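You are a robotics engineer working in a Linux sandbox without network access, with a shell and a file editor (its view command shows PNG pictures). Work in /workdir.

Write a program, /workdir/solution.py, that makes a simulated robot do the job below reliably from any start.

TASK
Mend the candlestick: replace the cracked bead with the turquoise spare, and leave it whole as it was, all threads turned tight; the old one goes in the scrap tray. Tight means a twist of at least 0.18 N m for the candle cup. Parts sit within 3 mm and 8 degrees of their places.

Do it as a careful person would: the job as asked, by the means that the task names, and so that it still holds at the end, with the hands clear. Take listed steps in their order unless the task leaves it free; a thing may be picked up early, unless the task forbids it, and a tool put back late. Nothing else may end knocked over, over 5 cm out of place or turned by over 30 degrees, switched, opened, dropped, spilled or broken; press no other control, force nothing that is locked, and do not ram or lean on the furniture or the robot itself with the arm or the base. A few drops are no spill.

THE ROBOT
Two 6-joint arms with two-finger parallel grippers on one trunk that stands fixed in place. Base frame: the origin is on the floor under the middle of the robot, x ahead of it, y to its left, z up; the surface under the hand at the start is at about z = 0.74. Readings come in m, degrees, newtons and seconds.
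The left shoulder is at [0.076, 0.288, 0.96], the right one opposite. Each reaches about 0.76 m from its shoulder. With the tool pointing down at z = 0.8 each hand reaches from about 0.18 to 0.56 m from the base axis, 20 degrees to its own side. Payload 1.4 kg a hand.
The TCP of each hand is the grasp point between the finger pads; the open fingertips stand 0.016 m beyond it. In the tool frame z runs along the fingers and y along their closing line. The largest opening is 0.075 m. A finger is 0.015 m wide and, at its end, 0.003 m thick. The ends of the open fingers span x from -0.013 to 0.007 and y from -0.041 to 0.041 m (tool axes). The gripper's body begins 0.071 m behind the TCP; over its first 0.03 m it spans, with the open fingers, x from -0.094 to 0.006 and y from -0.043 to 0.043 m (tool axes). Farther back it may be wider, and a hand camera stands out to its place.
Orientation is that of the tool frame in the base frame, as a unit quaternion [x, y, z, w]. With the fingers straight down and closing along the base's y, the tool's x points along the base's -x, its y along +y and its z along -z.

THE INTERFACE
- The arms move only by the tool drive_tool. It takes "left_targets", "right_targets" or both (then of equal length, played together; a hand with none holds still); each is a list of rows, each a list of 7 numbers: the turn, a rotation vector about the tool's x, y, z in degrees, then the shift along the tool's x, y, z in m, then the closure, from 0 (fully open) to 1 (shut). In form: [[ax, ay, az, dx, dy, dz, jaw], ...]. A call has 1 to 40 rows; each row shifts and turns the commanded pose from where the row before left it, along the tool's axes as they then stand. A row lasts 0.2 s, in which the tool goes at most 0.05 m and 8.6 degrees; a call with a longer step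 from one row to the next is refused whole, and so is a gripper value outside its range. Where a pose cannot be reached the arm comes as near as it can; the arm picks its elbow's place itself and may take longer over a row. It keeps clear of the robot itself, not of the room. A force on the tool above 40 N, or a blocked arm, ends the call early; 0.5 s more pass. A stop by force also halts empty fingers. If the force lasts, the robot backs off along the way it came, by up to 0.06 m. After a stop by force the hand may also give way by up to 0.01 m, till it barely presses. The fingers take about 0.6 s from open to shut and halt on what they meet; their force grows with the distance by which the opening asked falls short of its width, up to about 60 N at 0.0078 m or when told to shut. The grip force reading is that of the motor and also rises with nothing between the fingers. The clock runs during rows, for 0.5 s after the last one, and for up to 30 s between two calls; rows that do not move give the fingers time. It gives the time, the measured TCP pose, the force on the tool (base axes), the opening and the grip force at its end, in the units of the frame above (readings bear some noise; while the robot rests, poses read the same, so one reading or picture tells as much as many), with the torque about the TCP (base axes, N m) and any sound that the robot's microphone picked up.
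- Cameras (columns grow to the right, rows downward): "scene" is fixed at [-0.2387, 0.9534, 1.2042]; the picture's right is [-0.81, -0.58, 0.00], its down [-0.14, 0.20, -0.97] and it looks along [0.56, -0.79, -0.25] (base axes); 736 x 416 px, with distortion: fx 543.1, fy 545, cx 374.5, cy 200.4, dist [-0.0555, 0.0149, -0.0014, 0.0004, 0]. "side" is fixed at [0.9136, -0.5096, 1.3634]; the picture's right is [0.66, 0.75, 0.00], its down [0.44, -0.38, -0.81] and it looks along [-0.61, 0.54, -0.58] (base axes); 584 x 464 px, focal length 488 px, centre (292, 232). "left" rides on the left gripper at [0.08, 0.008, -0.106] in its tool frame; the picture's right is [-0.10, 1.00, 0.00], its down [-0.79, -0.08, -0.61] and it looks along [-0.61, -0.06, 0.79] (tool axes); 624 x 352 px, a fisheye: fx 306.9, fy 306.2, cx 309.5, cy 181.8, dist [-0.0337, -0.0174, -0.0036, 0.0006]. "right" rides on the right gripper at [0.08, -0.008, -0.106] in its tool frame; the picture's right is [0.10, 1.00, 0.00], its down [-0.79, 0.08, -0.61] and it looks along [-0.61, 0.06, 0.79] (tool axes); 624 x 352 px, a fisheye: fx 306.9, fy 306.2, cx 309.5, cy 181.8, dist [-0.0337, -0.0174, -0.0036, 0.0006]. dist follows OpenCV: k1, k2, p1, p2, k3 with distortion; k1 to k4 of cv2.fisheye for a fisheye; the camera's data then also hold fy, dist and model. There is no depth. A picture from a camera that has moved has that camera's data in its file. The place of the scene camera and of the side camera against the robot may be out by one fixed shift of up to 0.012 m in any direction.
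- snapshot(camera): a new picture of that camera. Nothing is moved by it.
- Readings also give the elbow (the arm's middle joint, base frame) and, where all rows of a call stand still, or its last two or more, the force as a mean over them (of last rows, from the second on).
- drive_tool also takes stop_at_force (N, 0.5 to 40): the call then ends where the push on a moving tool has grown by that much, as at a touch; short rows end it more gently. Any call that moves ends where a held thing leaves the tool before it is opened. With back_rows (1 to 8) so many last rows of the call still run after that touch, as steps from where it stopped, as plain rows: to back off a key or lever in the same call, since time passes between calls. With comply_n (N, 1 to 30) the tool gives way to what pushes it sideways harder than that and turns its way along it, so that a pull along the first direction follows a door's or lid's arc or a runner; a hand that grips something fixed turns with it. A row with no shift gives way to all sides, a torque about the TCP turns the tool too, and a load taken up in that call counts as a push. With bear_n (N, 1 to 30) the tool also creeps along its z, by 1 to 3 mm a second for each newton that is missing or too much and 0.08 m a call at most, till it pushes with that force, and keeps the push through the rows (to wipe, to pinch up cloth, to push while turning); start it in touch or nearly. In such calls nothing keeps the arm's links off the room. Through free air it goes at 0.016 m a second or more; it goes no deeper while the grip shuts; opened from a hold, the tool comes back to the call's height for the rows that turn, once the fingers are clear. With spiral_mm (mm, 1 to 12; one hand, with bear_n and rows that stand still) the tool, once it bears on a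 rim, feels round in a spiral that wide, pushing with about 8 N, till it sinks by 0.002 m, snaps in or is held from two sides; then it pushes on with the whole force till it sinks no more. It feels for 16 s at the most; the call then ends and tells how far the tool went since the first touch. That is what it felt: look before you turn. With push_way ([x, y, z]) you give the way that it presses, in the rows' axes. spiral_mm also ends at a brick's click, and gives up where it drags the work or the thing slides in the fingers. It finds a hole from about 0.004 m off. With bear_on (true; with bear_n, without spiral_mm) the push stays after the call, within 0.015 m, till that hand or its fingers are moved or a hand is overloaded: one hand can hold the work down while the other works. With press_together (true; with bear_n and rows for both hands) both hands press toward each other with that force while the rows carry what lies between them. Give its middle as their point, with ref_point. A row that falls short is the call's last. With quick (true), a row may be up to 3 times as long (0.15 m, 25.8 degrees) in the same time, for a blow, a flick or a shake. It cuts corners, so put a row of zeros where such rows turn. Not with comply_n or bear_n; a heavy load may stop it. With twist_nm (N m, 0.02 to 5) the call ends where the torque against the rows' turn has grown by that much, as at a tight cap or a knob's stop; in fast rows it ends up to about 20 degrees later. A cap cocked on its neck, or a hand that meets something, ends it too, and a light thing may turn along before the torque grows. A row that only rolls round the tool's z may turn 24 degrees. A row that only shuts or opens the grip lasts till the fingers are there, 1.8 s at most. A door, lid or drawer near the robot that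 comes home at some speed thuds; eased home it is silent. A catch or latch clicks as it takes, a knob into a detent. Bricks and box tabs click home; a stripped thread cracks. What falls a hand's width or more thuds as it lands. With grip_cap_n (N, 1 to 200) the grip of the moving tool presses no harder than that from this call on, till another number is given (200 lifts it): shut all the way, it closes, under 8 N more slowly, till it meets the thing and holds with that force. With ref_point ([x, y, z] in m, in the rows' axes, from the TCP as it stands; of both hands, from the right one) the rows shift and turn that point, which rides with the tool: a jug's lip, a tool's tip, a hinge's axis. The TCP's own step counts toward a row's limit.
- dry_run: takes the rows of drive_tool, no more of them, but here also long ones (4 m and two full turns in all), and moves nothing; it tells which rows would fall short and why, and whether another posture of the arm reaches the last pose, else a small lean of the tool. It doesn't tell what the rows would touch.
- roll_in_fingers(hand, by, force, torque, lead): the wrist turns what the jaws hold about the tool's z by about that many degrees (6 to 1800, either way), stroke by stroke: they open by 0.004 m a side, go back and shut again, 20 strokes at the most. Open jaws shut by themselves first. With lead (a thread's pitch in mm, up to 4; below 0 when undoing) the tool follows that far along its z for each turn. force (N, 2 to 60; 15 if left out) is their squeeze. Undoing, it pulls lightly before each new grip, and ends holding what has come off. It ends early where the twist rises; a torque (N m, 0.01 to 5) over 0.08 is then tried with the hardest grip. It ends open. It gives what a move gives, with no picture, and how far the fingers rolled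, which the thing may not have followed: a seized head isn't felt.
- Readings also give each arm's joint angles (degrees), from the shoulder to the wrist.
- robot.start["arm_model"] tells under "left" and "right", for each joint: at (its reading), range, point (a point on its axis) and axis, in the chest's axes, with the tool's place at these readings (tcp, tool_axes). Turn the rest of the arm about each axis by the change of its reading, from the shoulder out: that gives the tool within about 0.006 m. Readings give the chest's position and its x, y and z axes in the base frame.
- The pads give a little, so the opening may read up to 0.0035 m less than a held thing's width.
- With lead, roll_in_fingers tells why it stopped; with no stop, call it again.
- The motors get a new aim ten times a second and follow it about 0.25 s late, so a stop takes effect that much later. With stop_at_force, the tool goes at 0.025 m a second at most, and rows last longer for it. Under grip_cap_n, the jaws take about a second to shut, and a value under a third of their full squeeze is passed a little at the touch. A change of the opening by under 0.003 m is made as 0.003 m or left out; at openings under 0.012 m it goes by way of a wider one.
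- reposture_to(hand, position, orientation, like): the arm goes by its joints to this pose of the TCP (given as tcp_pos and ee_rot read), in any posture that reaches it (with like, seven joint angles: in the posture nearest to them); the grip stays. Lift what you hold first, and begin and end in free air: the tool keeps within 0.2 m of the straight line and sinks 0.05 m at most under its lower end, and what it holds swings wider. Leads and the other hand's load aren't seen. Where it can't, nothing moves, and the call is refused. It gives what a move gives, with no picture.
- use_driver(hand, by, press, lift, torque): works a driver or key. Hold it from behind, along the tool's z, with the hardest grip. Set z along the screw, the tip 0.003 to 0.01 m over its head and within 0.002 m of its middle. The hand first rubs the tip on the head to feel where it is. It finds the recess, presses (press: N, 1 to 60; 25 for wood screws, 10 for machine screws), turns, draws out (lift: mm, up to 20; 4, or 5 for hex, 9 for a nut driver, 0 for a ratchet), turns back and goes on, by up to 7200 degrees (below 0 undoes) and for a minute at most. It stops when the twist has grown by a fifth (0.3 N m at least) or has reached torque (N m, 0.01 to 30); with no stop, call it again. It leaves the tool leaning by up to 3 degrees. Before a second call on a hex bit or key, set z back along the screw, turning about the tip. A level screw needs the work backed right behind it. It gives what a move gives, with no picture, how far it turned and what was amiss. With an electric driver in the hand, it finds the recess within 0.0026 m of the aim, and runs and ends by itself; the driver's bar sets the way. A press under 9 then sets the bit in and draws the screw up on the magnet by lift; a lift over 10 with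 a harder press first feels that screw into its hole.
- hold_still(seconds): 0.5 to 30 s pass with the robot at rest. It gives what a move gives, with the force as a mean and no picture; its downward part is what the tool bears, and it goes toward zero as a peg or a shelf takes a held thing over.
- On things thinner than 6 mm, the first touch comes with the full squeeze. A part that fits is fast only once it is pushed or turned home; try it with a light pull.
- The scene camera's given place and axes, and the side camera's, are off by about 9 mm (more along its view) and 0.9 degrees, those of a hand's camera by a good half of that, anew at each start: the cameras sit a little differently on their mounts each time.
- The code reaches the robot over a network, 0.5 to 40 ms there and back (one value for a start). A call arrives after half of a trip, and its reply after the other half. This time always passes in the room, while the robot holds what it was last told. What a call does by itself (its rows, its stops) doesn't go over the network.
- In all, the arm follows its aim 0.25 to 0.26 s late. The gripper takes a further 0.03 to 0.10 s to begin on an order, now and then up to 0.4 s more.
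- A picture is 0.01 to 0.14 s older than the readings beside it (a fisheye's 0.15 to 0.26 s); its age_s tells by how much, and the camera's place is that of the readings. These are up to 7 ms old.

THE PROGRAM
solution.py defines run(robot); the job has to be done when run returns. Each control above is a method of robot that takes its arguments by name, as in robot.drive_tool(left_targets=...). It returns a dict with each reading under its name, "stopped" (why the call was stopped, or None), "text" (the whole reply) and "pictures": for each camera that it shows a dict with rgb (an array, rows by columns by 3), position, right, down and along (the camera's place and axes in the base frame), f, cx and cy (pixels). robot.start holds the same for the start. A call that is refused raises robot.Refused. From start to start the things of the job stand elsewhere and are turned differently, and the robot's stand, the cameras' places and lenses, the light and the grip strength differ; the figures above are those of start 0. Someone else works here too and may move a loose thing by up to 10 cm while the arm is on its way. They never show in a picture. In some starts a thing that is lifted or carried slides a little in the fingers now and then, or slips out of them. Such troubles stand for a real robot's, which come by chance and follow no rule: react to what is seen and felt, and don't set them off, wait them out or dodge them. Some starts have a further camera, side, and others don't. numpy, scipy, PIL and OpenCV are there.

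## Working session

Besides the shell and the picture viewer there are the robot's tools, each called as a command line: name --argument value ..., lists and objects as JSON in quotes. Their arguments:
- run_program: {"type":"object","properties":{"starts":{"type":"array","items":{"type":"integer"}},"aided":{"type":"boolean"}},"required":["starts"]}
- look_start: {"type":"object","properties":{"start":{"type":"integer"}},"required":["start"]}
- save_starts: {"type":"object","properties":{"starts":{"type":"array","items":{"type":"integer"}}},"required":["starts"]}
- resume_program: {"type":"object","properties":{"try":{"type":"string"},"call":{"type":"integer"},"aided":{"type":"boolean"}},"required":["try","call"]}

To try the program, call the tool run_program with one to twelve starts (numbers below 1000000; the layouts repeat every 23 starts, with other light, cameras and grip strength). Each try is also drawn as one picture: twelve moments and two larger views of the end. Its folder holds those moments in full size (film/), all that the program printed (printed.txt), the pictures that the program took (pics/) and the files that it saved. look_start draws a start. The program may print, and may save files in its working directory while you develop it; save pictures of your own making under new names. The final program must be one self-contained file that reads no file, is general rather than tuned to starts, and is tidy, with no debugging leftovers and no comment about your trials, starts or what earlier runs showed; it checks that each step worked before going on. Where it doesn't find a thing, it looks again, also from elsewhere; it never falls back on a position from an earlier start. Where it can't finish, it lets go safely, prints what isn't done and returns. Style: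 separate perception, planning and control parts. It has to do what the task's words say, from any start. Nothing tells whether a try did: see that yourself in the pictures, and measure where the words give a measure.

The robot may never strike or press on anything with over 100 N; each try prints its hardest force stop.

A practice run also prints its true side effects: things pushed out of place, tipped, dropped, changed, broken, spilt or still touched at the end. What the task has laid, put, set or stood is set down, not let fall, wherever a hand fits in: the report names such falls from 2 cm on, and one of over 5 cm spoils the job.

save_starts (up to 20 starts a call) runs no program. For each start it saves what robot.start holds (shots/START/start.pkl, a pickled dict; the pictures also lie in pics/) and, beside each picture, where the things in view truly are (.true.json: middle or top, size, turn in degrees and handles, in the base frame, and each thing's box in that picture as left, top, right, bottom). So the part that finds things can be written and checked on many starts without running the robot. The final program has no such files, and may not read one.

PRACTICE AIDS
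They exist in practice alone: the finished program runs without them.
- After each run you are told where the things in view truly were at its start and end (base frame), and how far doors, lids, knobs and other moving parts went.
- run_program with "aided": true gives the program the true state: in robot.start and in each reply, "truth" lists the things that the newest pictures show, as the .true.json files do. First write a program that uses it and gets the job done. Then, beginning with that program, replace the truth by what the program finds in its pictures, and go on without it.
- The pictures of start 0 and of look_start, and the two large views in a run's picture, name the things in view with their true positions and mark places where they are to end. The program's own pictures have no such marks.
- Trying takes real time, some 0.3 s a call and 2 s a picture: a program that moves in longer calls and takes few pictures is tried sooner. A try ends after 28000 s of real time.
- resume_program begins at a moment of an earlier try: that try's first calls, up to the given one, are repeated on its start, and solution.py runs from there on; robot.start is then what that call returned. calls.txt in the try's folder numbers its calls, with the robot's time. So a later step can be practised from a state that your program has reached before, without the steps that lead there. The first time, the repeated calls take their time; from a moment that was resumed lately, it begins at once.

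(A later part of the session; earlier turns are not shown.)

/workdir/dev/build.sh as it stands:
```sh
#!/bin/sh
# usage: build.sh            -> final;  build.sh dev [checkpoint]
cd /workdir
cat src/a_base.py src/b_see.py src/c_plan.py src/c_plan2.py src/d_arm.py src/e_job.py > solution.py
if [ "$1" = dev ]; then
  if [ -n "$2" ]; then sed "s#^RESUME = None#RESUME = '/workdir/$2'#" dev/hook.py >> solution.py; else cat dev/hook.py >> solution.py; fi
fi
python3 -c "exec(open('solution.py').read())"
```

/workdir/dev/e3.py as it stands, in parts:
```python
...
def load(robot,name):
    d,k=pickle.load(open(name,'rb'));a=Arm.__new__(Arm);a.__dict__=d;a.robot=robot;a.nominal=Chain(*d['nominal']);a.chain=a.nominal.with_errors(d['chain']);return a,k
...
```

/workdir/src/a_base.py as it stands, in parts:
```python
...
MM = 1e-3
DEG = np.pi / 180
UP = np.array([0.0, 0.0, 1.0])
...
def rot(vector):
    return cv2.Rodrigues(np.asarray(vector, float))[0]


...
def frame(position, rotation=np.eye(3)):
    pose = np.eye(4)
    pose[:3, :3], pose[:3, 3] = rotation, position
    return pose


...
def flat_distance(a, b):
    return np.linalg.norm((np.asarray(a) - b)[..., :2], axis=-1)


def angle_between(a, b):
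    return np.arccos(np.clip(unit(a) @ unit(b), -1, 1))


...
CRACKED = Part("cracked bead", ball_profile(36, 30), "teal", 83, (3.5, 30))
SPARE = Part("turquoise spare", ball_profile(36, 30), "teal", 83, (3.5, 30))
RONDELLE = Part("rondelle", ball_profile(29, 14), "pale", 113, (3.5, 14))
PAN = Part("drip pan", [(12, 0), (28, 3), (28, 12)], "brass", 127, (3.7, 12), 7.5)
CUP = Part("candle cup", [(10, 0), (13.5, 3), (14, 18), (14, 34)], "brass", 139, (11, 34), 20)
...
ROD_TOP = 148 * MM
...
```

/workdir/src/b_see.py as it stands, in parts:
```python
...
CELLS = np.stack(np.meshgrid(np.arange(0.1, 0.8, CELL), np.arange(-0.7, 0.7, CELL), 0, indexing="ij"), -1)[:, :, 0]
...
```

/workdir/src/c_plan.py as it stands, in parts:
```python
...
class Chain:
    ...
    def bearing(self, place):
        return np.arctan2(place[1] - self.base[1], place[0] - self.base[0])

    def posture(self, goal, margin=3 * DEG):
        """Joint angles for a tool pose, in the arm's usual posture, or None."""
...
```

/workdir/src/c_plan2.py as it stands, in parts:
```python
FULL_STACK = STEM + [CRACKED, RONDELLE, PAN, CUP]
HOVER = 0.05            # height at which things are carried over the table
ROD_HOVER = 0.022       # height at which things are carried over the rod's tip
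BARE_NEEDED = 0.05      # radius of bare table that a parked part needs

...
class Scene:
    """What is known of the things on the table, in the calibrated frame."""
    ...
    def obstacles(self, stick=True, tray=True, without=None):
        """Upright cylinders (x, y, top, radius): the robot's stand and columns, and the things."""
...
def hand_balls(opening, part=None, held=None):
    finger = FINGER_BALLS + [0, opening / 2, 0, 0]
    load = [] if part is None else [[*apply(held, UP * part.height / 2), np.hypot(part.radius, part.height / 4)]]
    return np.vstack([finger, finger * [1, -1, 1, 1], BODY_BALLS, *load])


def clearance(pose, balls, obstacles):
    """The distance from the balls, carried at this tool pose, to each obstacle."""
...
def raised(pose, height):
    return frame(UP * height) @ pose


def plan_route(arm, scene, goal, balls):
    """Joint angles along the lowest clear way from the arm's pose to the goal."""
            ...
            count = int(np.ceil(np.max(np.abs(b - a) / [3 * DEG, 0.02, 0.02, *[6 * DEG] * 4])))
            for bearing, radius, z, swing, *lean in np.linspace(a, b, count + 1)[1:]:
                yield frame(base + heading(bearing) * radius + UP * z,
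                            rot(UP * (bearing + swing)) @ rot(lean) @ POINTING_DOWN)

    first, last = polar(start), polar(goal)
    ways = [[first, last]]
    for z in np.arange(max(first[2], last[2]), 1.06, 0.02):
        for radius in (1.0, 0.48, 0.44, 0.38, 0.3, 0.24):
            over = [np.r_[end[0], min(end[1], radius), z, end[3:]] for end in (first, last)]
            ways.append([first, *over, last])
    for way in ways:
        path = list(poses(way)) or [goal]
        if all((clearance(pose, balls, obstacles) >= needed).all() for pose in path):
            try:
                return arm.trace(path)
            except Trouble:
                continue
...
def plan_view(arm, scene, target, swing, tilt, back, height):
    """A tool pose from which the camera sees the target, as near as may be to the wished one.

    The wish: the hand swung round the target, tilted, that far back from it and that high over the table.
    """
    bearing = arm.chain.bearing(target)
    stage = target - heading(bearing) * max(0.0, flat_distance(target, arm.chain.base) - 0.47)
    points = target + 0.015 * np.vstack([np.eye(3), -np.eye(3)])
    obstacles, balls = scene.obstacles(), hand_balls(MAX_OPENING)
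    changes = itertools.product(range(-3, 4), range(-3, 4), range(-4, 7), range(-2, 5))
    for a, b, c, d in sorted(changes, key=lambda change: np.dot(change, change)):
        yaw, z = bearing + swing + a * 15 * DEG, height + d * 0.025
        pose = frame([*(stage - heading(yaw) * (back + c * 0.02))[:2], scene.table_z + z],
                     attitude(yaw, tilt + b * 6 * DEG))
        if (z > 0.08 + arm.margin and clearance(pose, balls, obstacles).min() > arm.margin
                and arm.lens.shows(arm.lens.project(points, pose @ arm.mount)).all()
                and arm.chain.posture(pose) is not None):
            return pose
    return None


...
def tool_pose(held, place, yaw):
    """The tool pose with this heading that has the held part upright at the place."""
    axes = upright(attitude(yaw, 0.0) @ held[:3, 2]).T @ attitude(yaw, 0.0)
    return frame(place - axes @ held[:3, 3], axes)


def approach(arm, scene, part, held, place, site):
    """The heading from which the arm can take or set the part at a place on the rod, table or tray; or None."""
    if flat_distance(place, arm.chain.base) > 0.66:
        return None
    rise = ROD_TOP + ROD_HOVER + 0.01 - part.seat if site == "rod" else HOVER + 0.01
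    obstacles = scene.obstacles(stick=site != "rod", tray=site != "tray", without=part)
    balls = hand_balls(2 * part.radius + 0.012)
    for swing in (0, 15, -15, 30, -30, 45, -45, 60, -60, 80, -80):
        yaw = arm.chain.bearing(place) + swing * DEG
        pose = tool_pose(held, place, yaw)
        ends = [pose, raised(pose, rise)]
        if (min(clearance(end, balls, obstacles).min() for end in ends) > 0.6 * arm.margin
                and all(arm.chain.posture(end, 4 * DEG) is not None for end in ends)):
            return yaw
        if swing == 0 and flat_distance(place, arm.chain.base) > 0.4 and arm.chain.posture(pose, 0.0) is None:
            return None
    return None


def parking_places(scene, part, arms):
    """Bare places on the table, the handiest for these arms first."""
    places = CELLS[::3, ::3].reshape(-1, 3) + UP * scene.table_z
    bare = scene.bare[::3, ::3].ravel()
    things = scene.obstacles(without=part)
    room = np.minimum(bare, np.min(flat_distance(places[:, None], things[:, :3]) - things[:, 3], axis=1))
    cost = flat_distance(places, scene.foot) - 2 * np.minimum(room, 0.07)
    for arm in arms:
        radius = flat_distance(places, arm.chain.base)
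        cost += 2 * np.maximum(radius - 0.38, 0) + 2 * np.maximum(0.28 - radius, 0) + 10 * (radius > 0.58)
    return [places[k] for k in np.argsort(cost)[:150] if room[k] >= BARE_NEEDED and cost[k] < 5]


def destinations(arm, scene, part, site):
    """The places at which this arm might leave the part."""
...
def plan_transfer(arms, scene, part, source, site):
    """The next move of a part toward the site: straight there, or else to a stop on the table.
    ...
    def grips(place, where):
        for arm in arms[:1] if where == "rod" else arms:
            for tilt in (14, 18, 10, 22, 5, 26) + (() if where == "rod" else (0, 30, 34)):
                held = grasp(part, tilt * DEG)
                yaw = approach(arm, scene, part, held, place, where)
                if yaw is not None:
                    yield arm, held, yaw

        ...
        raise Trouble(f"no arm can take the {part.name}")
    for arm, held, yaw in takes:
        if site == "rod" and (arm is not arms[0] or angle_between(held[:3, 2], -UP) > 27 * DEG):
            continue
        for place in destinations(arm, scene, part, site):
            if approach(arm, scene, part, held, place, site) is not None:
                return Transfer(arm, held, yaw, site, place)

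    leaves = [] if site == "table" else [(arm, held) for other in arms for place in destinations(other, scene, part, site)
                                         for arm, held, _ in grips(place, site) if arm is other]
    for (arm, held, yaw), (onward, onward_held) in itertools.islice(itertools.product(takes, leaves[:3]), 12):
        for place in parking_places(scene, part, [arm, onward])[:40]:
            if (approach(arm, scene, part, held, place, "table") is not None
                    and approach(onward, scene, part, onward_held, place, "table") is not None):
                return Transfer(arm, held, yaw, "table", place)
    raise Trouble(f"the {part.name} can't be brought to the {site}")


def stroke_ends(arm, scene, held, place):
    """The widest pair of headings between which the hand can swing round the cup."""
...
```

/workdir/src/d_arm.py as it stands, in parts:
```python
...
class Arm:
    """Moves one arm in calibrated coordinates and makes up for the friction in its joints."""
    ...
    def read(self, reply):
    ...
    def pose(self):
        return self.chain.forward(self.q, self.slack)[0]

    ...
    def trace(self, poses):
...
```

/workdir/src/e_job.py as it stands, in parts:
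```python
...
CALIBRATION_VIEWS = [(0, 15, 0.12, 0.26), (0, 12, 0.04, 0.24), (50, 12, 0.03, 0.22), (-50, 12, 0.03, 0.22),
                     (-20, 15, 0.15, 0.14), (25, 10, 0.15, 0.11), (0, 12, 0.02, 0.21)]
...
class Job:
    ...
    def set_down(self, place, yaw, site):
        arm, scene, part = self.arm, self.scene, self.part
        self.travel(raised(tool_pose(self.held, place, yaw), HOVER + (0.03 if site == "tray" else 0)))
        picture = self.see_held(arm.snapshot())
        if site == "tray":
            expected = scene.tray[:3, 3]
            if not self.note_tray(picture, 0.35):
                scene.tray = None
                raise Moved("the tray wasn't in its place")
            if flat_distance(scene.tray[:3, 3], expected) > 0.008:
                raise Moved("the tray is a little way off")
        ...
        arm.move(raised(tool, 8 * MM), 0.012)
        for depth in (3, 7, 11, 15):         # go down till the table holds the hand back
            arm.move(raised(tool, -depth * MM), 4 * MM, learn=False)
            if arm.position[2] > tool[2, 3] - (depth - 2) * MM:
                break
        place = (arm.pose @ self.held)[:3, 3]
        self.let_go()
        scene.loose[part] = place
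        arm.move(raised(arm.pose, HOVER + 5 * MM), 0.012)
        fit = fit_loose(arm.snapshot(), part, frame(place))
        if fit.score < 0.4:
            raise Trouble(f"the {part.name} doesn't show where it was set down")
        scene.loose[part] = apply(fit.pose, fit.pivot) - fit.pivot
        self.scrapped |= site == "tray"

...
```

```bash
cd /workdir && cat > dev/t2.py <<'E'
from dev.show import *
from dev.lay import L
import time,types
S=src();globals().update({k:v for k,v in S.items() if k[0]!='_'});np.set_printoptions(precision=2,suppress=True,linewidth=200)
for s in (map(int,sys.argv[1:]) if sys.argv[1:] else range(23)):
    t0=time.time()
    d=pickle.load(open(f'shots/{s}/start.pkl','rb'));T=L[s];r=types.SimpleNamespace(start=d)
    arms=[Arm(r,h) for h in('left','right')];sc=Scene();sc.foot=np.r_[T['candlestick foot']['centre'][:2],.74]
    arms.sort(key=lambda a:flat_distance(a.chain.base,sc.foot));o=[arms[0].side]
    def go(a,pose,part=None,held=None):
        a.q=plan_route(a,sc,pose,hand_balls(.05,part,held))[-1]
    try:
        for a in arms:
            n=0
            for k,(sw,t,b,h) in enumerate(CALIBRATION_VIEWS):
                a.calibrated=k>3
                p=plan_view(a,sc,sc.foot+UP*.065,sw*DEG,t*DEG,b,h)
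                if p is not None: go(a,p);n+=1
            o.append(n)
        tr=T.get('scrap tray',dict(centre=[.55,.05],yaw=-90));sc.tray=frame([*tr['centre'][:2],.74],rot(UP*tr['yaw']*DEG));sc.loose[SPARE]=np.r_[T['turquoise spare']['centre'][:2],.744]
        sc.bare=np.minimum(.1,CELLS[...,0]-max(.16,sc.foot[0]-.27))
        for n,g in(('spares dish',.02),('candlestick leaflet',0)):
            if n in T:
                t=T[n];v=np.abs((CELLS-t['centre'])@rot(UP*t['yaw']*DEG))[...,:2]-np.array(t['size'][:2])/2
                sc.bare=np.minimum(sc.bare,np.linalg.norm(np.maximum(v,0),axis=-1))
        for part,site in((CUP,'table'),(PAN,'table'),(RONDELLE,'table'),(CRACKED,'tray'),(SPARE,'rod'),(RONDELLE,'rod'),(PAN,'rod'),(CUP,'rod')):
            for k in range(4):
                on=part in sc.stack;srcp=sc.foot+UP*part.seat if on else sc.loose[part]
                p=plan_transfer(arms,sc,part,srcp,site);a=p.arm
                tilt=angle_between(p.held[:3,2],-UP)/DEG
                go(a,raised(tool_pose(p.held,srcp,p.yaw),max(ROD_TOP-part.seat,part.height)+.012 if on else HOVER))
                if part is CUP and on: o.append(str(((np.array(stroke_ends(a,sc,p.held,srcp))-a.chain.bearing(srcp))/DEG).round()))
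                if on: sc.stack.pop();a.q=a.trace([tool_pose(p.held,sc.foot+UP*(ROD_TOP+ROD_HOVER),p.yaw)])[-1]
                else: del sc.loose[part]
                y=approach(a,sc,part,p.held,p.place,p.site)
                go(a,tool_pose(p.held,sc.foot+UP*(ROD_TOP+ROD_HOVER),y) if p.site=='rod' else raised(tool_pose(p.held,p.place,y),HOVER+.03*(p.site=='tray')),part,p.held)
                if p.site=='rod': sc.stack.append(part)
                else: sc.loose[part]=p.place
                sw=[round((v-a.chain.bearing(w))/DEG) for v,w in((p.yaw,srcp),(y,p.place))]
                o.append(f"{part.name.split()[-1][:3]}:{a.side[0]}{tilt:.0f}"+(f"{sw}" if any(sw) else '')+(f"{p.place[:2]}" if p.site=='table' else ''))
                if p.site==site: break
    except Trouble as e: o.append('!!'+str(e))
    print(s,*o,f'{time.time()-t0:.0f}s')
E
python3 -m dev.t2
```

```text
0 left 7 7 [-75.  75.] cup:l14[0, 15][0.3  0.08] pan:l14[0.31 0.01] ron:l14[0.3  0.16] bea:l14 spa:r14[0, 15][0.24 0.04] spa:l14[-15, 0] ron:l14 pan:l14 cup:l14[15, 0] 1s
1 right 7 7 [-75.  75.] cup:r14[ 0.39 -0.16] pan:r14[ 0.37 -0.08] ron:r14[ 0.43 -0.22] bea:r14 spa:r14 ron:r14 pan:r14 cup:r14 1s
2 right !!there is no clear way for the right arm 0s
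3 right 7 7 [-75.  75.] cup:r14[ 0.31 -0.07] pan:r14[ 0.33 -0.16] ron:r14[0.28 0.01] bea:r14[0, 15][ 0.24 -0.07] bea:r30[30, 0] spa:r14 ron:r14 pan:r14 cup:r14 2s
4 right 7 7 [-75.  75.] cup:r14[0, -15][ 0.36 -0.19] pan:r14[ 0.39 -0.29] ron:r14[ 0.4  -0.13] bea:r14 spa:r14 ron:r14 pan:r14 cup:r14[-15, 0] 1s
5 right 7 7 [-75.  75.] cup:r14[ 0.37 -0.17] pan:r14[ 0.37 -0.08] ron:r14[ 0.43 -0.22] !!there is no clear way for the right arm 1s
6 right 7 7 [-75.  75.] cup:r14[0, -15][ 0.4  -0.14] pan:r14[ 0.34 -0.05] ron:r14[ 0.43 -0.22] bea:r14[0.27 0.01] bea:l14 spa:r14 ron:r14 pan:r14 cup:r14[-15, 0] 2s
7 right 7 7 [-75.  75.] cup:r14[ 0.37 -0.13] pan:r14[ 0.34 -0.05] ron:r14[ 0.43 -0.16] bea:r14[0.27 0.01] bea:r34 spa:r14 ron:r14 pan:r14 cup:r14 2s
8 right !!there is no clear way for the right arm 0s
9 right 7 7 [-75.  75.] cup:r14[0, 15][ 0.33 -0.08] pan:r14[ 0.37 -0.17] ron:r14[ 0.3  -0.01] bea:r14[0, 15][ 0.24 -0.04] bea:l14[-15, 0] spa:r14 ron:r14 pan:r14 cup:r14[15, 0] 1s
10 right 7 7 [-75.  75.] cup:r14[0, -15][ 0.36 -0.13] pan:r14[ 0.34 -0.04] ron:r14[ 0.28 -0.11] bea:r14[0.27 0.01] bea:r34 spa:r14 ron:r14 pan:r14 cup:r14[-15, 0] 2s
11 right !!there is no clear way for the right arm 0s
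12 right 7 7 [-75.  75.] cup:r14[ 0.37 -0.35] pan:r14[ 0.34 -0.13] ron:r14[ 0.45 -0.32] bea:r14 spa:r14 ron:r14 pan:r14 cup:r14 1s
13 left 7 7 [-75.  75.] cup:l14[ 0.28 -0.01] pan:l14[0.3  0.13] ron:l14[0.39 0.17] bea:l14[0, -60] spa:l18 ron:l14 pan:l14 cup:l14 1s
14 right 7 7 [-75.  75.] cup:r14[0, 15][ 0.37 -0.17] pan:r14[ 0.4  -0.28] ron:r14[ 0.39 -0.1 ] bea:r14 spa:r14 ron:r14 pan:r14 cup:r14[15, 0] 1s
15 right 7 7 [-75.  75.] cup:r14[ 0.42 -0.19] pan:r14[ 0.42 -0.34] ron:r14[ 0.36 -0.25] bea:r26 spa:r14 ron:r14 pan:r14 cup:r14 1s
16 left 7 7 [-75.  75.] cup:l14[0, 15][0.3  0.07] pan:l14[0, -45][0.36 0.11] ron:l14[ 0.28 -0.01] bea:l14 spa:r14[0, 15][0.22 0.04] spa:l14[-15, 0] ron:l14 pan:l14[-45, 0] cup:l14[15, 0] 1s
17 right 7 7 [-75.  75.] cup:r14[0, 15][ 0.36 -0.11] pan:r14[ 0.4 -0.2] ron:r14[ 0.34 -0.04] bea:r14[ 0.31 -0.17] bea:r34 spa:r14 ron:r14 pan:r14 cup:r14[15, 0] 2s
18 right 7 7 [-75.  75.] cup:r14[0, 15][ 0.24 -0.01] pan:r14[ 0.34 -0.2 ] ron:r14[ 0.42 -0.16] !!there is no clear way for the right arm 1s
19 right 7 7 [-75.  75.] cup:r14[0, 15][ 0.4  -0.13] pan:r14[ 0.43 -0.25] ron:r14[ 0.34 -0.19] !!there is no clear way for the right arm 1s
20 right 7 7 [-75.  75.] cup:r14[ 0.36 -0.11] pan:r14[ 0.36 -0.2 ] ron:r14[ 0.43 -0.28] bea:r14[ 0.28 -0.01] bea:l22 spa:r14 ron:r14 pan:r14 cup:r14 1s
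21 right 7 7 [-75.  75.] cup:r14[ 0.34 -0.08] pan:r14[ 0.3  -0.14] ron:r14[ 0.34 -0.28] bea:r14 spa:r14 ron:r14 pan:r14 cup:r14 1s
22 right 7 7 [-75.  75.] cup:r14[0.25 0.02] pan:r14[ 0.42 -0.11] ron:r14[0, 30][ 0.22 -0.05] bea:r14[0.33 0.04] bea:l14 spa:r14 ron:r14[30, 0] pan:r14 cup:r14 2s
```

```bash
cd /workdir && python3 - <<'E'
s=open('src/c_plan2.py').read()
s=s.replace('''        for arm in arms[:1] if where == "rod" else arms:
            for tilt in (14, 18, 10, 22, 5, 26) + (() if where == "rod" else (0, 30, 34)):
''','''        for tilt in (14, 18, 10, 22, 5, 26) + (() if where == "rod" else (0, 30, 34)):
            for arm in arms[:1] if where == "rod" else arms:
''')
s=s.replace("cost = flat_distance(places, scene.foot) - 2 * np.minimum(room, 0.07)","cost = np.abs(flat_distance(places, scene.foot) - 0.16) - 2 * np.minimum(room, 0.07)")
open('src/c_plan2.py','w').write(s)
s=open('dev/t2.py').read()
s=s.replace('''        a.q=plan_route(a,sc,pose,hand_balls(.05,part,held))[-1]
''','''        try: a.q=plan_route(a,sc,pose,hand_balls(.05,part,held))[-1]
        except Trouble:
            b=hand_balls(.05,part,held)
            print(a.side,a.position,pose[:3,3],np.degrees(a.q),np.degrees(a.chain.posture(pose,0)),'\\n',clearance(a.pose,b,sc.obstacles())*1e3,'\\n',clearance(pose,b,sc.obstacles())*1e3);raise
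''')
open('dev/t2.py','w').write(s)
E
python3 -m dev.t2 2 8 11 5 18 19
```

```text
right [ 0.18 -0.11  0.9 ] [ 0.24 -0.24  0.85] [ 57.41 -11.12 130.73  51.51 102.26  53.7 ] [ 21.26 -10.04 143.56  38.95  83.4  -41.  ] 
 [ 18.81 311.34  95.62 149.94 157.17 154.27 125.11 115.2  113.08  96.51  96.2 ] 
 [ 30.01 421.72  51.8  122.4  139.89 141.38 118.16 100.53  91.79  73.88  63.26]
2 right !!there is no clear way for the right arm 0s
right [ 0.21 -0.19  0.88] [ 0.26 -0.29  0.85] [ 34.46 -13.8  138.95  47.25  94.8   32.62] [  5.26  -9.14 142.85  38.72  83.44 -40.68] 
 [ 28.13 393.    35.01 142.63 155.8  155.82 131.1  120.61 113.96  96.64  78.84] 
 [ 22.77 484.29  54.38 122.4  139.89 141.38 118.16 100.53  91.79  73.88  63.26]
8 right !!there is no clear way for the right arm 0s
right [ 0.2  -0.17  0.88] [ 0.26 -0.27  0.85] [ 39.31 -12.21 137.74  46.84  94.75  32.21] [ 11.03  -7.61 141.57  38.42  83.51 -40.17] 
 [ 28.14 375.55  40.   142.64 155.81 155.83 131.1  120.61 113.96  96.64  78.84] 
 [ 32.34 463.08  59.02 122.4  139.89 141.38 118.16 100.53  91.79  73.88  63.26]
11 right !!there is no clear way for the right arm 0sTraceback (most recent call last):
  File "/workdir/dev/t2.py", line 11, in go
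    try: a.q=plan_route(a,sc,pose,hand_balls(.05,part,held))[-1]
             ~~~~~~~~~~^^^^^^^^^^^^^^^^^^^^^^^^^^^^^^^^^^^^^
  File "<string>", line 739, in plan_route
Trouble: there is no clear way for the right arm

During handling of the above exception, another exception occurred:

AttributeError: 'NoneType' object has no attribute 'degrees'

The above exception was the direct cause of the following exception:

Traceback (most recent call last):
  File "/workdir/dev/t2.py", line 39, in <module>
    go(a,tool_pose(p.held,sc.foot+UP*(ROD_TOP+ROD_HOVER),y) if p.site=='rod' else raised(tool_pose(p.held,p.place,y),HOVER+.03*(p.site=='tray')),part,p.held)
    ~~^^^^^^^^^^^^^^^^^^^^^^^^^^^^^^^^^^^^^^^^^^^^^^^^^^^^^^^^^^^^^^^^^^^^^^^^^^^^^^^^^^^^^^^^^^^^^^^^^^^^^^^^^^^^^^^^^^^^^^^^^^^^^^^^^^^^^^^^^^^^^^^^^^^^^^^
  File "/workdir/dev/t2.py", line 14, in go
    print(a.side,a.position,pose[:3,3],np.degrees(a.q),np.degrees(a.chain.posture(pose,0)),'\n',clearance(a.pose,b,sc.obstacles())*1e3,'\n',clearance(pose,b,sc.obstacles())*1e3);raise
                                                       ~~~~~~~~~~^^^^^^^^^^^^^^^^^^^^^^^^^
TypeError: loop of ufunc does not support argument 0 of type NoneType which has no callable degrees method
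```

```bash
cd /workdir && python3 - <<'E'
s=open('src/c_plan2.py').read()
s=s.replace('''HOVER = 0.05            # height at which things are carried over the table
ROD_HOVER = 0.022       # height at which things are carried over the rod's tip
''','''HOVER = {"table": 0.05, "tray": 0.06, "rod": 0.022}     # how high parts are carried over table, tray and rod's tip
NEAREST = 0.22          # the least distance of the tool from its arm's base
''')
s=s.replace('''        for radius in (1.0, 0.48, 0.44, 0.38, 0.3, 0.24):
            over = [np.r_[end[0], min(end[1], radius), z, end[3:]] for end in (first, last)]''','''        for radii in ((0, 1), (0, 0.48), (0, 0.44), (0, 0.38), (0, 0.3), (0.28, 0.44), (0.33, 0.44), (0.24, 0.24)):
            over = [np.r_[end[0], np.clip(end[1], *radii), z, end[3:]] for end in (first, last)]''')
s=s.replace('''        if (z > 0.08 + arm.margin and clearance(pose, balls, obstacles).min() > arm.margin
''','''        if (z > 0.08 + arm.margin and flat_distance(pose[:3, 3], arm.chain.base) > NEAREST
                and clearance(pose, balls, obstacles).min() > arm.margin + 0.01
''')
s=s.replace('''    if flat_distance(place, arm.chain.base) > 0.66:
        return None
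    rise = ROD_TOP + ROD_HOVER + 0.01 - part.seat if site == "rod" else HOVER + 0.01
''','''    if not NEAREST < flat_distance(place, arm.chain.base) < 0.66:
        return None
    rise = HOVER[site] + 0.012 + (ROD_TOP - part.seat if site == "rod" else 0)
''')
open('src/c_plan2.py','w').write(s)
for f in('src/e_job.py','dev/t2.py'):
    s=open(f).read()
    s=s.replace('HOVER + (0.03 if site == "tray" else 0)','HOVER[site]').replace("HOVER+.03*(p.site=='tray')","HOVER[p.site]").replace('ROD_HOVER','HOVER["rod"]').replace('HOVER + 5 * MM','HOVER[site] + 5 * MM')
    import re
    s=re.sub(r'HOVER(?!\[)','HOVER["table"]',s)
    open(f,'w').write(s)
E
python3 -m dev.t2
```

```text
0 left 7 7 [-75.  75.] cup:l14[ 0.27 -0.01] pan:l14[0, -15][0.27 0.11] ron:l14[0, -15][ 0.22 -0.07] bea:l14 spa:r14[ 0.31 -0.07] spa:l14 ron:l14[-15, 0] pan:l14[-15, 0] cup:l14 1s
1 right 7 7 [-75.  75.] cup:r14[ 0.34 -0.13] pan:r14[0, 30][ 0.36 -0.2 ] ron:r14[ 0.36 -0.05] bea:r14 spa:r14 ron:r14 pan:r14[30, 0] cup:r14 1s
2 right 7 7 [-75.  75.] cup:r14[0, 15][0.24 0.04] pan:r14[ 0.42 -0.16] ron:r14[0, 15][ 0.22 -0.04] bea:r26 spa:r14 ron:r14[15, 0] pan:r14 cup:r14[15, 0] 1s
3 right 7 7 [-75.  75.] cup:r14[ 0.27 -0.1 ] pan:r14[ 0.3  -0.01] ron:r14[ 0.33 -0.2 ] bea:r14[ 0.33 -0.13] bea:l14 spa:r14 ron:r14 pan:r14 cup:r14 2s
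4 right 7 7 [-75.  75.] cup:r14[ 0.34 -0.29] pan:r14[ 0.33 -0.16] ron:r14[ 0.39 -0.1 ] bea:r14 spa:r14 ron:r14 pan:r14 cup:r14 1s
5 right 7 7 [-75.  75.] cup:r14[ 0.33 -0.08] pan:r14[ 0.34 -0.2 ] ron:r14[ 0.3  -0.01] bea:r22 spa:r14 ron:r14 pan:r14 cup:r14 1s
6 right 7 7 [-75.  75.] cup:r14[ 0.37 -0.17] pan:r14[ 0.31 -0.08] ron:r14[ 0.43 -0.23] bea:r14[0.28 0.01] bea:l14 spa:r14 ron:r14 pan:r14 cup:r14 2s
7 right 7 7 [-75.  75.] cup:r14[ 0.31 -0.11] pan:r14[ 0.3  -0.02] ron:r14[ 0.36 -0.17] bea:r14[ 0.34 -0.25] bea:r34 spa:r14 ron:r14 pan:r14 cup:r14 3s
8 right 7 7 [-75.  75.] cup:r14[ 0.27 -0.05] pan:r14[ 0.34 -0.04] ron:r14[0, 15][0.24 0.02] bea:r14 spa:r14 ron:r14[15, 0] pan:r14 cup:r14 1s
9 right 7 7 [-75.  75.] cup:r14[ 0.37 -0.22] pan:r14[ 0.3  -0.02] ron:r14[ 0.3  -0.13] bea:r14[0, 15][0.24 0.04] bea:l14[-15, 0] spa:r14 ron:r14 pan:r14 cup:r14 1s
10 right 7 7 [-75.  75.] cup:r14[ 0.33 -0.05] pan:r14[ 0.31 -0.14] ron:r14[0.28 0.01] bea:r14[0.36 0.02] bea:l14 spa:r14 ron:r14 pan:r14 cup:r14 2s
11 right 7 7 [-75.  75.] cup:r14[0, 15][ 0.24 -0.04] pan:r14[ 0.45 -0.28] ron:r14[ 0.36 -0.26] bea:r14 spa:r14 ron:r14 pan:r14 cup:r14[15, 0] 1s
12 right 7 7 [-75.  75.] cup:r14[ 0.31 -0.1 ] pan:r14[ 0.34 -0.38] ron:r14[ 0.39 -0.1 ] bea:r14 spa:r14 ron:r14 pan:r14 cup:r14 1s
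13 left 7 7 [-75.  75.] cup:l14[0, -15][ 0.24 -0.01] pan:l14[0.36 0.2 ] ron:l14[0, -15][0.24 0.08] bea:l14[ 0.28 -0.07] bea:r26[0, 15] spa:l18 ron:l14[-15, 0] pan:l14 cup:l14[-15, 0] 2s
14 right 7 7 [-75.  75.] cup:r14[ 0.37 -0.08] pan:r14[ 0.34 -0.25] ron:r14[ 0.33 -0.16] bea:r14 spa:r14 ron:r14 pan:r14 cup:r14 1s
15 right 7 7 [-75.  75.] cup:r14[ 0.36 -0.22] pan:r14[ 0.4  -0.38] ron:r14[ 0.4  -0.14] bea:r26 spa:r14 ron:r14 pan:r14 cup:r14 1s
16 left 7 7 [-75.  75.] cup:l14[0.27 0.1 ] pan:l14[ 0.25 -0.02] ron:l14[0.34 0.11] bea:l14 spa:r14[ 0.3 -0.1] spa:l14 ron:l14 pan:l14 cup:l14 1s
17 right 7 7 [-75.  75.] cup:r14[ 0.33 -0.05] pan:r14[ 0.33 -0.16] ron:r14[ 0.4  -0.25] bea:r14[ 0.27 -0.1 ] bea:l14 spa:r14 ron:r14 pan:r14 cup:r14 2s
18 right 7 7 [-75.  75.] cup:r14[0, 15][0.24 0.04] pan:r14[ 0.34 -0.25] ron:r14[0, 15][ 0.22 -0.04] bea:r18 spa:r14 ron:r14[15, 0] pan:r14 cup:r14[15, 0] 1s
19 right 7 7 [-75.  75.] cup:r14[ 0.37 -0.1 ] pan:r14[ 0.39 -0.25] ron:r14[ 0.33 -0.17] bea:r14[0, -15][ 0.4  -0.16] bea:l22 spa:r14 ron:r14 pan:r14 cup:r14 2s
20 right 7 7 [-75.  75.] cup:r14[ 0.33 -0.08] pan:r14[ 0.42 -0.31] ron:r14[ 0.31 -0.17] bea:r14[ 0.28 -0.01] bea:l22 spa:r14 ron:r14 pan:r14 cup:r14 2s
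21 right 7 7 [-75.  75.] cup:r14[ 0.3  -0.07] pan:r14[ 0.33 -0.32] ron:r14[ 0.3  -0.14] bea:r14 spa:r14 ron:r14 pan:r14 cup:r14 1s
22 right 7 7 [-75.  75.] cup:r14[0, 15][0.24 0.04] pan:r14[0, 30][ 0.27 -0.22] ron:r14[0, 15][ 0.22 -0.04] bea:r14[0.31 0.04] bea:l14 spa:r14 ron:r14[15, 0] pan:r14[30, 0] cup:r14[15, 0] 2s
```

```bash
cd /workdir && python3 - <<'E'
s=open('src/c_plan2.py').read()
a=s.index('    leaves = [] if site');b=s.index('    for (arm, held, yaw), (onward')
s=s[:a]+'''    ends = [] if site == "table" else destinations(arms[0], scene, part, site)
    leaves = [(arm, held) for place in ends for arm, held, _ in grips(place, site)]
'''+s[b:]
open('src/c_plan2.py','w').write(s)
E
python3 -m dev.t2 7 13 20 0; sh dev/build.sh dev
```

```text
7 right 7 7 [-75.  75.] cup:r14[ 0.31 -0.11] pan:r14[ 0.3  -0.02] ron:r14[ 0.36 -0.17] bea:r14[0.25 0.05] bea:l14[-15, 0] spa:r14 ron:r14 pan:r14 cup:r14 2s
13 left 7 7 [-75.  75.] cup:l14[0, -15][ 0.24 -0.01] pan:l14[0.36 0.2 ] ron:l14[0, -15][0.24 0.08] bea:l14[ 0.28 -0.07] bea:r26[0, 15] spa:l18 ron:l14[-15, 0] pan:l14 cup:l14[-15, 0] 1s
20 right 7 7 [-75.  75.] cup:r14[ 0.33 -0.08] pan:r14[ 0.42 -0.31] ron:r14[ 0.31 -0.17] bea:r14[ 0.28 -0.01] bea:l22 spa:r14 ron:r14 pan:r14 cup:r14 1s
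0 left 7 7 [-75.  75.] cup:l14[ 0.27 -0.01] pan:l14[0, -15][0.27 0.11] ron:l14[0, -15][ 0.22 -0.07] bea:l14 spa:r14[ 0.31 -0.07] spa:l14 ron:l14[-15, 0] pan:l14[-15, 0] cup:l14 1s
```

run_program --starts '[102,100,92]'

```text
start 102: the program ran to its end; ended at 809 s after 459 calls; force stops 0; side effects: none; picture: runs/023_start102/film.png
truly, at the start (base frame, m): candlestick foot middle [0.474, -0.112, 0.814], turned 50.0 degrees; brass spacer middle [0.474, -0.112, 0.78], turned 50.0 degrees; lapis globe middle [0.474, -0.112, 0.804], turned 50.0 degrees; turquoise spare middle [0.382, -0.258, 0.759], turned 95.0 degrees; howlite rondelle middle [0.474, -0.112, 0.86], turned 50.0 degrees; drip pan middle [0.474, -0.112, 0.873], turned 50.0 degrees; candle cup middle [0.474, -0.112, 0.896], turned 50.0 degrees; cracked bead middle [0.474, -0.112, 0.838], turned 50.0 degrees; scrap tray top [0.391, 0.233, 0.744], turned -81.0 degrees; scrap tray middle [0.391, 0.233, 0.755], turned -81.0 degrees; amethyst spare middle [0.394, -0.381, 0.756], turned 95.0 degrees; malachite spare middle [0.388, -0.321, 0.756], turned 95.0 degrees; spares dish middle [0.388, -0.317, 0.746], turned -85.0 degrees; polishing cloth middle [0.53, 0.5, 0.758], its own corners [[0.582, 0.576, 0.741], [0.531, 0.583, 0.748], [0.507, 0.406, 0.741], [0.613, 0.486, 0.753]], 29% lying open
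truly, at the end (base frame, m): candlestick foot middle [0.473, -0.114, 0.814], turned 55.0 degrees; brass spacer middle [0.473, -0.115, 0.78], turned 57.0 degrees; lapis globe middle [0.472, -0.114, 0.804], turned 55.0 degrees; turquoise spare middle [0.472, -0.114, 0.838], turned 113.0 degrees; howlite rondelle middle [0.278, 0.016, 0.747], turned 88.0 degrees; drip pan middle [0.306, -0.15, 0.746], turned 64.0 degrees; candle cup middle [0.322, -0.058, 0.757], turned 178.0 degrees; cracked bead middle [0.384, 0.237, 0.759], turned 128.0 degrees; scrap tray top [0.391, 0.233, 0.744], turned -81.0 degrees; scrap tray middle [0.391, 0.233, 0.755], turned -81.0 degrees; malachite spare middle [0.388, -0.321, 0.756], turned 95.0 degrees; spares dish middle [0.388, -0.317, 0.746], turned -85.0 degrees; polishing cloth middle [0.53, 0.5, 0.758], its own corners [[0.582, 0.576, 0.741], [0.531, 0.583, 0.748], [0.507, 0.406, 0.741], [0.613, 0.486, 0.753]], 29% lying open; amethyst spare middle [0.394, -0.381, 0.756], turned 95.0 degrees; candlestick leaflet middle [0.693, -0.095, 0.873], turned -96.0 degrees
the left arm takes over; planning anew
the right arm takes over; planning anew
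the rondelle wasn't in its place; planning anew
the rondelle wasn't in its place; planning anew
the rondelle wasn't in its place; planning anew
the rondelle wasn't in its place; planning anew
the rondelle wasn't in its place; planning anew
the rondelle wasn't in its place; planning anew
the rondelle wasn't in its place; planning anew
the rondelle wasn't in its place; planning anew
the rondelle wasn't in its place; planning anew
the rondelle wasn't in its place; planning anew
NOT FINISHED the rondelle didn't get to the rod
calls 459 pics 130 cpu 29

start 100: the program ran to its end; ended at 720 s after 440 calls; force stops 0; side effects: candle cup is still touched; picture: runs/023_start100/film.png
truly, at the start (base frame, m): candlestick foot middle [0.359, -0.183, 0.814], turned 74.0 degrees; brass spacer middle [0.359, -0.183, 0.78], turned 74.0 degrees; lapis globe middle [0.359, -0.183, 0.804], turned 74.0 degrees; turquoise spare middle [0.398, -0.309, 0.759], turned 82.0 degrees; howlite rondelle middle [0.359, -0.183, 0.86], turned 74.0 degrees; drip pan middle [0.359, -0.183, 0.873], turned 74.0 degrees; candle cup middle [0.359, -0.183, 0.896], turned 74.0 degrees; cracked bead middle [0.359, -0.183, 0.838], turned 74.0 degrees; scrap tray top [0.343, 0.11, 0.744], turned -76.0 degrees; malachite spare middle [0.389, -0.372, 0.756], turned 82.0 degrees; spares dish middle [0.39, -0.368, 0.746], turned -98.0 degrees; amethyst spare middle [0.38, -0.432, 0.756], turned 82.0 degrees; scrap tray middle [0.343, 0.11, 0.755], turned -76.0 degrees; polishing cloth middle [0.53, 0.45, 0.758], its own corners [[0.582, 0.526, 0.741], [0.531, 0.533, 0.748], [0.507, 0.356, 0.741], [0.613, 0.436, 0.753]], 29% lying open
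truly, at the end (base frame, m): candlestick foot middle [0.362, -0.184, 0.814], turned 82.0 degrees; brass spacer middle [0.362, -0.184, 0.78], turned 82.0 degrees; lapis globe middle [0.362, -0.184, 0.804], turned 82.0 degrees; turquoise spare middle [0.362, -0.184, 0.838], turned 104.0 degrees; howlite rondelle middle [0.362, -0.184, 0.86], turned 82.0 degrees; drip pan middle [0.362, -0.184, 0.873], turned 82.0 degrees; candle cup middle [0.368, -0.181, 0.915], turned 65.0 degrees; cracked bead middle [0.338, 0.115, 0.759], turned 116.0 degrees; scrap tray top [0.343, 0.11, 0.744], turned -76.0 degrees; malachite spare middle [0.389, -0.372, 0.756], turned 82.0 degrees; spares dish middle [0.39, -0.368, 0.746], turned -98.0 degrees; amethyst spare middle [0.38, -0.432, 0.756], turned 82.0 degrees; scrap tray middle [0.343, 0.11, 0.755], turned -76.0 degrees; candlestick leaflet middle [0.683, -0.027, 0.873], turned -109.0 degrees; polishing cloth middle [0.53, 0.45, 0.758], its own corners [[0.582, 0.526, 0.741], [0.531, 0.533, 0.748], [0.507, 0.356, 0.741], [0.613, 0.436, 0.753]], 29% lying open
the rondelle wasn't in its place; planning anew
the rondelle wasn't in its place; planning anew
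the rondelle wasn't in its place; planning anew
the rondelle wasn't in its place; planning anew
the candle cup won't go onto the rod; trying again
NOT FINISHED no recovery yet
calls 440 pics 139 cpu 27

start 92: the program ran to its end; ended at 699 s after 409 calls; force stops 0; side effects: none; picture: runs/023_start92/film.png
truly, at the start (base frame, m): candlestick foot middle [0.412, 0.052, 0.814], turned 65.0 degrees; brass spacer middle [0.412, 0.052, 0.78], turned 65.0 degrees; lapis globe middle [0.412, 0.052, 0.804], turned 65.0 degrees; turquoise spare middle [0.432, -0.257, 0.759], turned 104.0 degrees; howlite rondelle middle [0.412, 0.052, 0.86], turned 65.0 degrees; drip pan middle [0.412, 0.052, 0.873], turned 65.0 degrees; candle cup middle [0.412, 0.052, 0.896], turned 65.0 degrees; cracked bead middle [0.412, 0.052, 0.838], turned 65.0 degrees; scrap tray top [0.413, 0.226, 0.744], turned -82.0 degrees; malachite spare middle [0.448, -0.319, 0.756], turned 104.0 degrees; spares dish middle [0.447, -0.315, 0.746], turned -76.0 degrees; amethyst spare middle [0.463, -0.377, 0.756], turned 104.0 degrees; candlestick leaflet middle [0.677, -0.197, 0.873], turned -95.0 degrees; scrap tray middle [0.413, 0.226, 0.755], turned -82.0 degrees
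truly, at the end (base frame, m): candlestick foot middle [0.412, 0.052, 0.814], turned 68.0 degrees; brass spacer middle [0.412, 0.052, 0.78], turned 68.0 degrees; lapis globe middle [0.412, 0.052, 0.804], turned 68.0 degrees; turquoise spare middle [0.412, 0.053, 0.838], turned 149.0 degrees; howlite rondelle middle [0.31, -0.141, 0.747], turned 45.0 degrees; drip pan middle [0.298, 0.021, 0.746], turned 54.0 degrees; candle cup middle [0.297, 0.139, 0.757], turned 70.0 degrees; cracked bead middle [0.404, 0.228, 0.759], turned 91.0 degrees; scrap tray top [0.413, 0.226, 0.744], turned -82.0 degrees; malachite spare middle [0.448, -0.319, 0.756], turned 104.0 degrees; amethyst spare middle [0.463, -0.377, 0.756], turned 104.0 degrees; spares dish middle [0.447, -0.315, 0.746], turned -76.0 degrees; scrap tray middle [0.413, 0.226, 0.755], turned -82.0 degrees
the right arm takes over; planning anew
the left arm takes over; planning anew
the rondelle wasn't in its place; planning anew
the rondelle wasn't in its place; planning anew
the rondelle wasn't in its place; planning anew
the rondelle wasn't in its place; planning anew
the rondelle wasn't in its place; planning anew
the rondelle wasn't in its place; planning anew
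the rondelle wasn't in its place; planning anew
the rondelle wasn't in its place; planning anew
the rondelle wasn't in its place; planning anew
the rondelle wasn't in its place; planning anew
NOT FINISHED the rondelle didn't get to the rod
calls 409 pics 120 cpu 26
```

```bash
cd /workdir; cut -c1-190 runs/023_start100/notes.txt | head -230 | grep -v "^\[[0-9]*\]  *miss" | head -110; grep -A12 "= candle cup rod" runs/023_start100/notes.txt | cut -c1-150; tail -32 runs/023_start100/notes.txt | cut -c1-150 | head -16
```

```text
[6] calibrate_arm right
[18]     fit_mount -> ((0.84), ([-3.8, -2.3,  1. ]))
[20]   calibrate -> (([ 369.8, -184.5,  745.8]), (0.79), ([0.1]))
[22]   calibrate -> (([ 365.3, -184.3,  745.8]), (0.7), ([0.4, 0.3]))
[24]   calibrate -> (([ 366.1, -182.9,  744.3]), (0.66), ([0.6, 0.7, 0.4]))
[26]   calibrate -> (([ 367.6, -182.4,  743.3]), (0.66), ([0.5, 0.7, 0.5, 0.5]))
[28]   calibrate -> (([ 365.6, -182.5,  745.7]), (0.82), ([0.6, 0.7, 0.6, 0.5, 0.7]))
[30]   calibrate -> (([ 365.2, -183.7,  745.1]), (0.83), ([0.6, 0.7, 0.6, 0.6, 0.6, 0.6]))
[32]   calibrate -> (([ 365.7, -183.3,  744.9]), (0.7), ([0.6, 0.6, 0.7, 0.6, 0.7, 0.6, 0.6]))
[32] calibrate_arm -> [-0.   0.2  0.1 -1.4  0.2  0.6  0.2 -1.4 -0. ]
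[38] map_table -> ('tray', ([350. , 115. , 744.9]), {'turquoise spare': ([ 405.2, -309.3,  747.2])})
[38] ===== candle cup table cpu 6
[38] plan_transfer -> ('right', 'tilt', 14, 'swing', 0, 'table', ([295. , -40. , 744.9]))
[38] take_off 
[44]   unscrew 
[44]     stroke_ends -> [-75.  75.]
[46]       height_over_seat -> ((1.4), ([ 366.3, -183.7]))
[57]     force_cup -> 15 17 18 15 11 20 14
[61]       height_over_seat -> ((2.3), ([ 368.8, -184.7]))
[68]       height_over_seat -> ((1.9), ([ 368.6, -184.4]))
[74]       height_over_seat -> ((2.2), ([ 368.4, -184.1]))
[80]       height_over_seat -> ((2.6), ([ 368.2, -184. ]))
[86]       height_over_seat -> ((3.3), ([ 368.6, -184.4]))
[92]       height_over_seat -> ((3.5), ([ 368.4, -184.5]))
[98]       height_over_seat -> ((3.8), ([ 368.6, -184.8]))
[106]       height_over_seat -> ((4.4), ([ 368.6, -184.5]))
[113]       height_over_seat -> ((4.8), ([ 368.8, -184.9]))
[120]     height_over_seat -> ((4.6), ([ 369.1, -184.1]))
[124]       height_over_seat -> ((5.0), ([ 368.6, -184.2]))
[132]     height_over_seat -> ((4.9), ([ 369. , -183.8]))
[136]       height_over_seat -> ((5.9), ([ 369.1, -184.9]))
[142]     height_over_seat -> ((5.3), ([ 369.3, -184.2]))
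[146]       height_over_seat -> ((6.0), ([ 368.8, -184.8]))
[153]     height_over_seat -> ((5.9), ([ 369. , -183.4]))
[157]       height_over_seat -> ((6.7), ([ 368.8, -184.7]))
[164]     height_over_seat -> ((6.2), ([ 369.2, -183.9]))
[168]       height_over_seat -> ((6.9), ([ 368.7, -184.9]))
[176]     height_over_seat -> ((9.0), ([ 369.5, -184. ]))
[178] set_down (([295. , -40. , 744.9]), 0, 'table')
[182]   let_go (([-75.9, 142.3,   0.3]), ([-4.3, -3.7,  2.8]))
[186] set_down -> [-2.1 -3.3  2. ]
[186] ===== drip pan table cpu 11
[186] plan_transfer -> ('right', 'tilt', 14, 'swing', 0, 'table', ([ 280. , -115. ,  744.9]))
[186] take_off 
[193]   take -> ((54.4), ([-0.2, -0.5, -0.2]))
[195] set_down (([ 280. , -115. ,  744.9]), 0, 'table')
[199]   let_go (([-90.8,  68.7,  -0.9]), ([ 0.7, -0.3,  2.9]))
[203] set_down -> [-1.4 -1.1 -0.3]
[203] ===== rondelle table cpu 12
[203] plan_transfer -> ('right', 'tilt', 14, 'swing', 0, 'table', ([355. , -25. , 744.9]))
[203] take_off 
[210]   take -> ((27.2), ([ 0.7, -0.8, -0.7]))
[212] set_down (([355. , -25. , 744.9]), 0, 'table')
[216]   let_go (([-14.2, 159.5,  -0.2]), ([-2.6, -1.2,  2.6]))
[220] set_down -> [-1.2 -0.1  0.2]
[220] ===== cracked bead tray cpu 13
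[220] plan_transfer -> ('right', 'tilt', 14, 'swing', 0, 'tray', ([350. , 115. , 748.9]))
[220] take_off 
[229]   take -> ((34.2), ([ 0.6,  0. , -0.5]))
[231] set_down (([350. , 115. , 748.9]), 0, 'tray')
[235]   let_go (([-20.4, 299.4,   6.7]), ([-2.4, -2.2,  2.9]))
[239] set_down -> [-1.1  1.5  1.1]
[239] ===== turquoise spare rod cpu 14
[239] plan_transfer -> ('right', 'tilt', 14, 'swing', 0, 'rod', ([ 369.8, -184.2,  827.9]))
[239] pick_up 
[246]   take -> ((34.6), ([0.3, 0.4, 0.1]))
[248] put_on 
[259]   let_go (([ 0.6,  0.6, 82.7]), ([-0.5, -1. ,  1.4]))
[263]   height_over_seat -> ((0.4), ([ 369.4, -183.9]))
[263] ===== rondelle rod cpu 15
[263] plan_transfer -> ('right', 'tilt', 14, 'swing', 0, 'rod', ([ 369.4, -183.9,  857.9]))
[263] pick_up 
[269]   search rondelle
[278]   search -> [350.4 -27.9 746.8]
[278] pick_up RAISED Moved the rondelle wasn't in its place
[278] plan_transfer -> ('right', 'tilt', 14, 'swing', 0, 'rod', ([ 369.4, -183.9,  857.9]))
[278] pick_up 
[284]   search rondelle
[291]   search -> [350.9 -27.8 746.9]
[291] pick_up RAISED Moved the rondelle wasn't in its place
[291] plan_transfer -> ('right', 'tilt', 14, 'swing', 0, 'rod', ([ 369.4, -183.9,  857.9]))
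[291] pick_up 
[297]   search rondelle
[304]   search -> [350.6 -27.3 746.9]
[304] pick_up RAISED Moved the rondelle wasn't in its place
[304] plan_transfer -> ('right', 'tilt', 14, 'swing', 0, 'rod', ([ 369.4, -183.9,  857.9]))
[304] pick_up 
[310]   search rondelle
[317]   search -> [350.3 -27.7 746.9]
[317] pick_up RAISED Moved the rondelle wasn't in its place
[317] plan_transfer -> ('right', 'tilt', 14, 'swing', 0, 'rod', ([ 369.4, -183.9,  857.9]))
[317] pick_up 
[326]   take -> ((27.2), ([0.6, 0.2, 0.5]))
[328] put_on 
[347]   let_go (([  1.3,   0.9, 113. ]), ([-0.6, -1.3,  0.3]))
[351]   height_over_seat -> ((-1.1), ([ 369.7, -184.2]))
[351] ===== drip pan rod cpu 21
[351] plan_transfer -> ('right', 'tilt', 14, 'swing', 0, 'rod', ([ 369.7, -184.2,  871.9]))
[351] pick_up 
[359]   take -> ((54.4), ([ 0.2,  0.6, -0.3]))
[361] put_on 
[372]   let_go (([  0.6,   0.7, 127.1]), ([ 0.8, -0.2,  0.7]))
[376]   height_over_seat -> ((1.2), ([ 369.4, -184.5]))
[376] ===== candle cup rod cpu 22
[376] plan_transfer -> ('right', 'tilt', 14, 'swing', 0, 'rod', ([ 369.4, -184.5,  883.9]))
[376] pick_up 
[383]   take -> ((27.2), ([0.4, 0.5, 1. ]))
[385] put_on 
[440] put_on RAISED Trouble the candle cup won't go onto the rod
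[440] recover 
[376] ===== candle cup rod cpu 22
[376] plan_transfer -> ('right', 'tilt', 14, 'swing', 0, 'rod', ([ 369.4, -184.5,  883.9]))
[376] pick_up 
[383]   take -> ((27.2), ([0.4, 0.5, 1. ]))
[385] put_on 
[387]   miss -> (([  1.3,   0.9, -17.1]), ([ 6.5,  0. , 22.1]), ([-0.2,  0.3]))
[389]   miss -> (([ 0.6, -0.5, -1.7]), ([ 6.8, -0. , 21.7]), ([ 0.5, -0. ]))
[391]   miss -> (([-0.4, -0.5, -1.7]), ([ 6.9, -0. , 21.6]), ([ 0.3, -0.1]))
[393]   miss -> (([ 0. , -0.7, -1.2]), ([ 6.8, -0. , 21.7]), ([1.2, 0.3]))
[395]   miss -> (([-1.4, -1.2, -7.7]), ([ 7.1, -0.1, 21.4]), ([-0.9, -0.5]))
[397]   miss -> (([ 0.8,  0. , -3. ]), ([ 7.2, -0. , 21.2]), ([ 0.2, -0. ]))
[399]   miss -> (([2. , 0.1, 1.6]), ([ 7.4, -0. , 21.1]), ([1. , 0.2]))
[401]   miss -> (([ 1.5, -0. ,  1.8]), ([ 7.1,  0. , 21.4]), ([0.9, 0.1]))
    self.put_on(yaw)
    ~~~~~~~~~~~^^^^^
  File "solution.py", line 1640, in g
    try: r = f(*a, **k)
             ~^^^^^^^^^
  File "solution.py", line 1478, in put_on
    raise Trouble(f"the {part.name} won't go onto the rod")
<run_path>.Trouble: the candle cup won't go onto the rod

During handling of the above exception, another exception occurred:

Traceback (most recent call last):
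  File "solution.py", line 1710, in run
    job.mend(); print('DONE')
    ~~~~~~~~^^
  File "solution.py", line 1109, in mend
```

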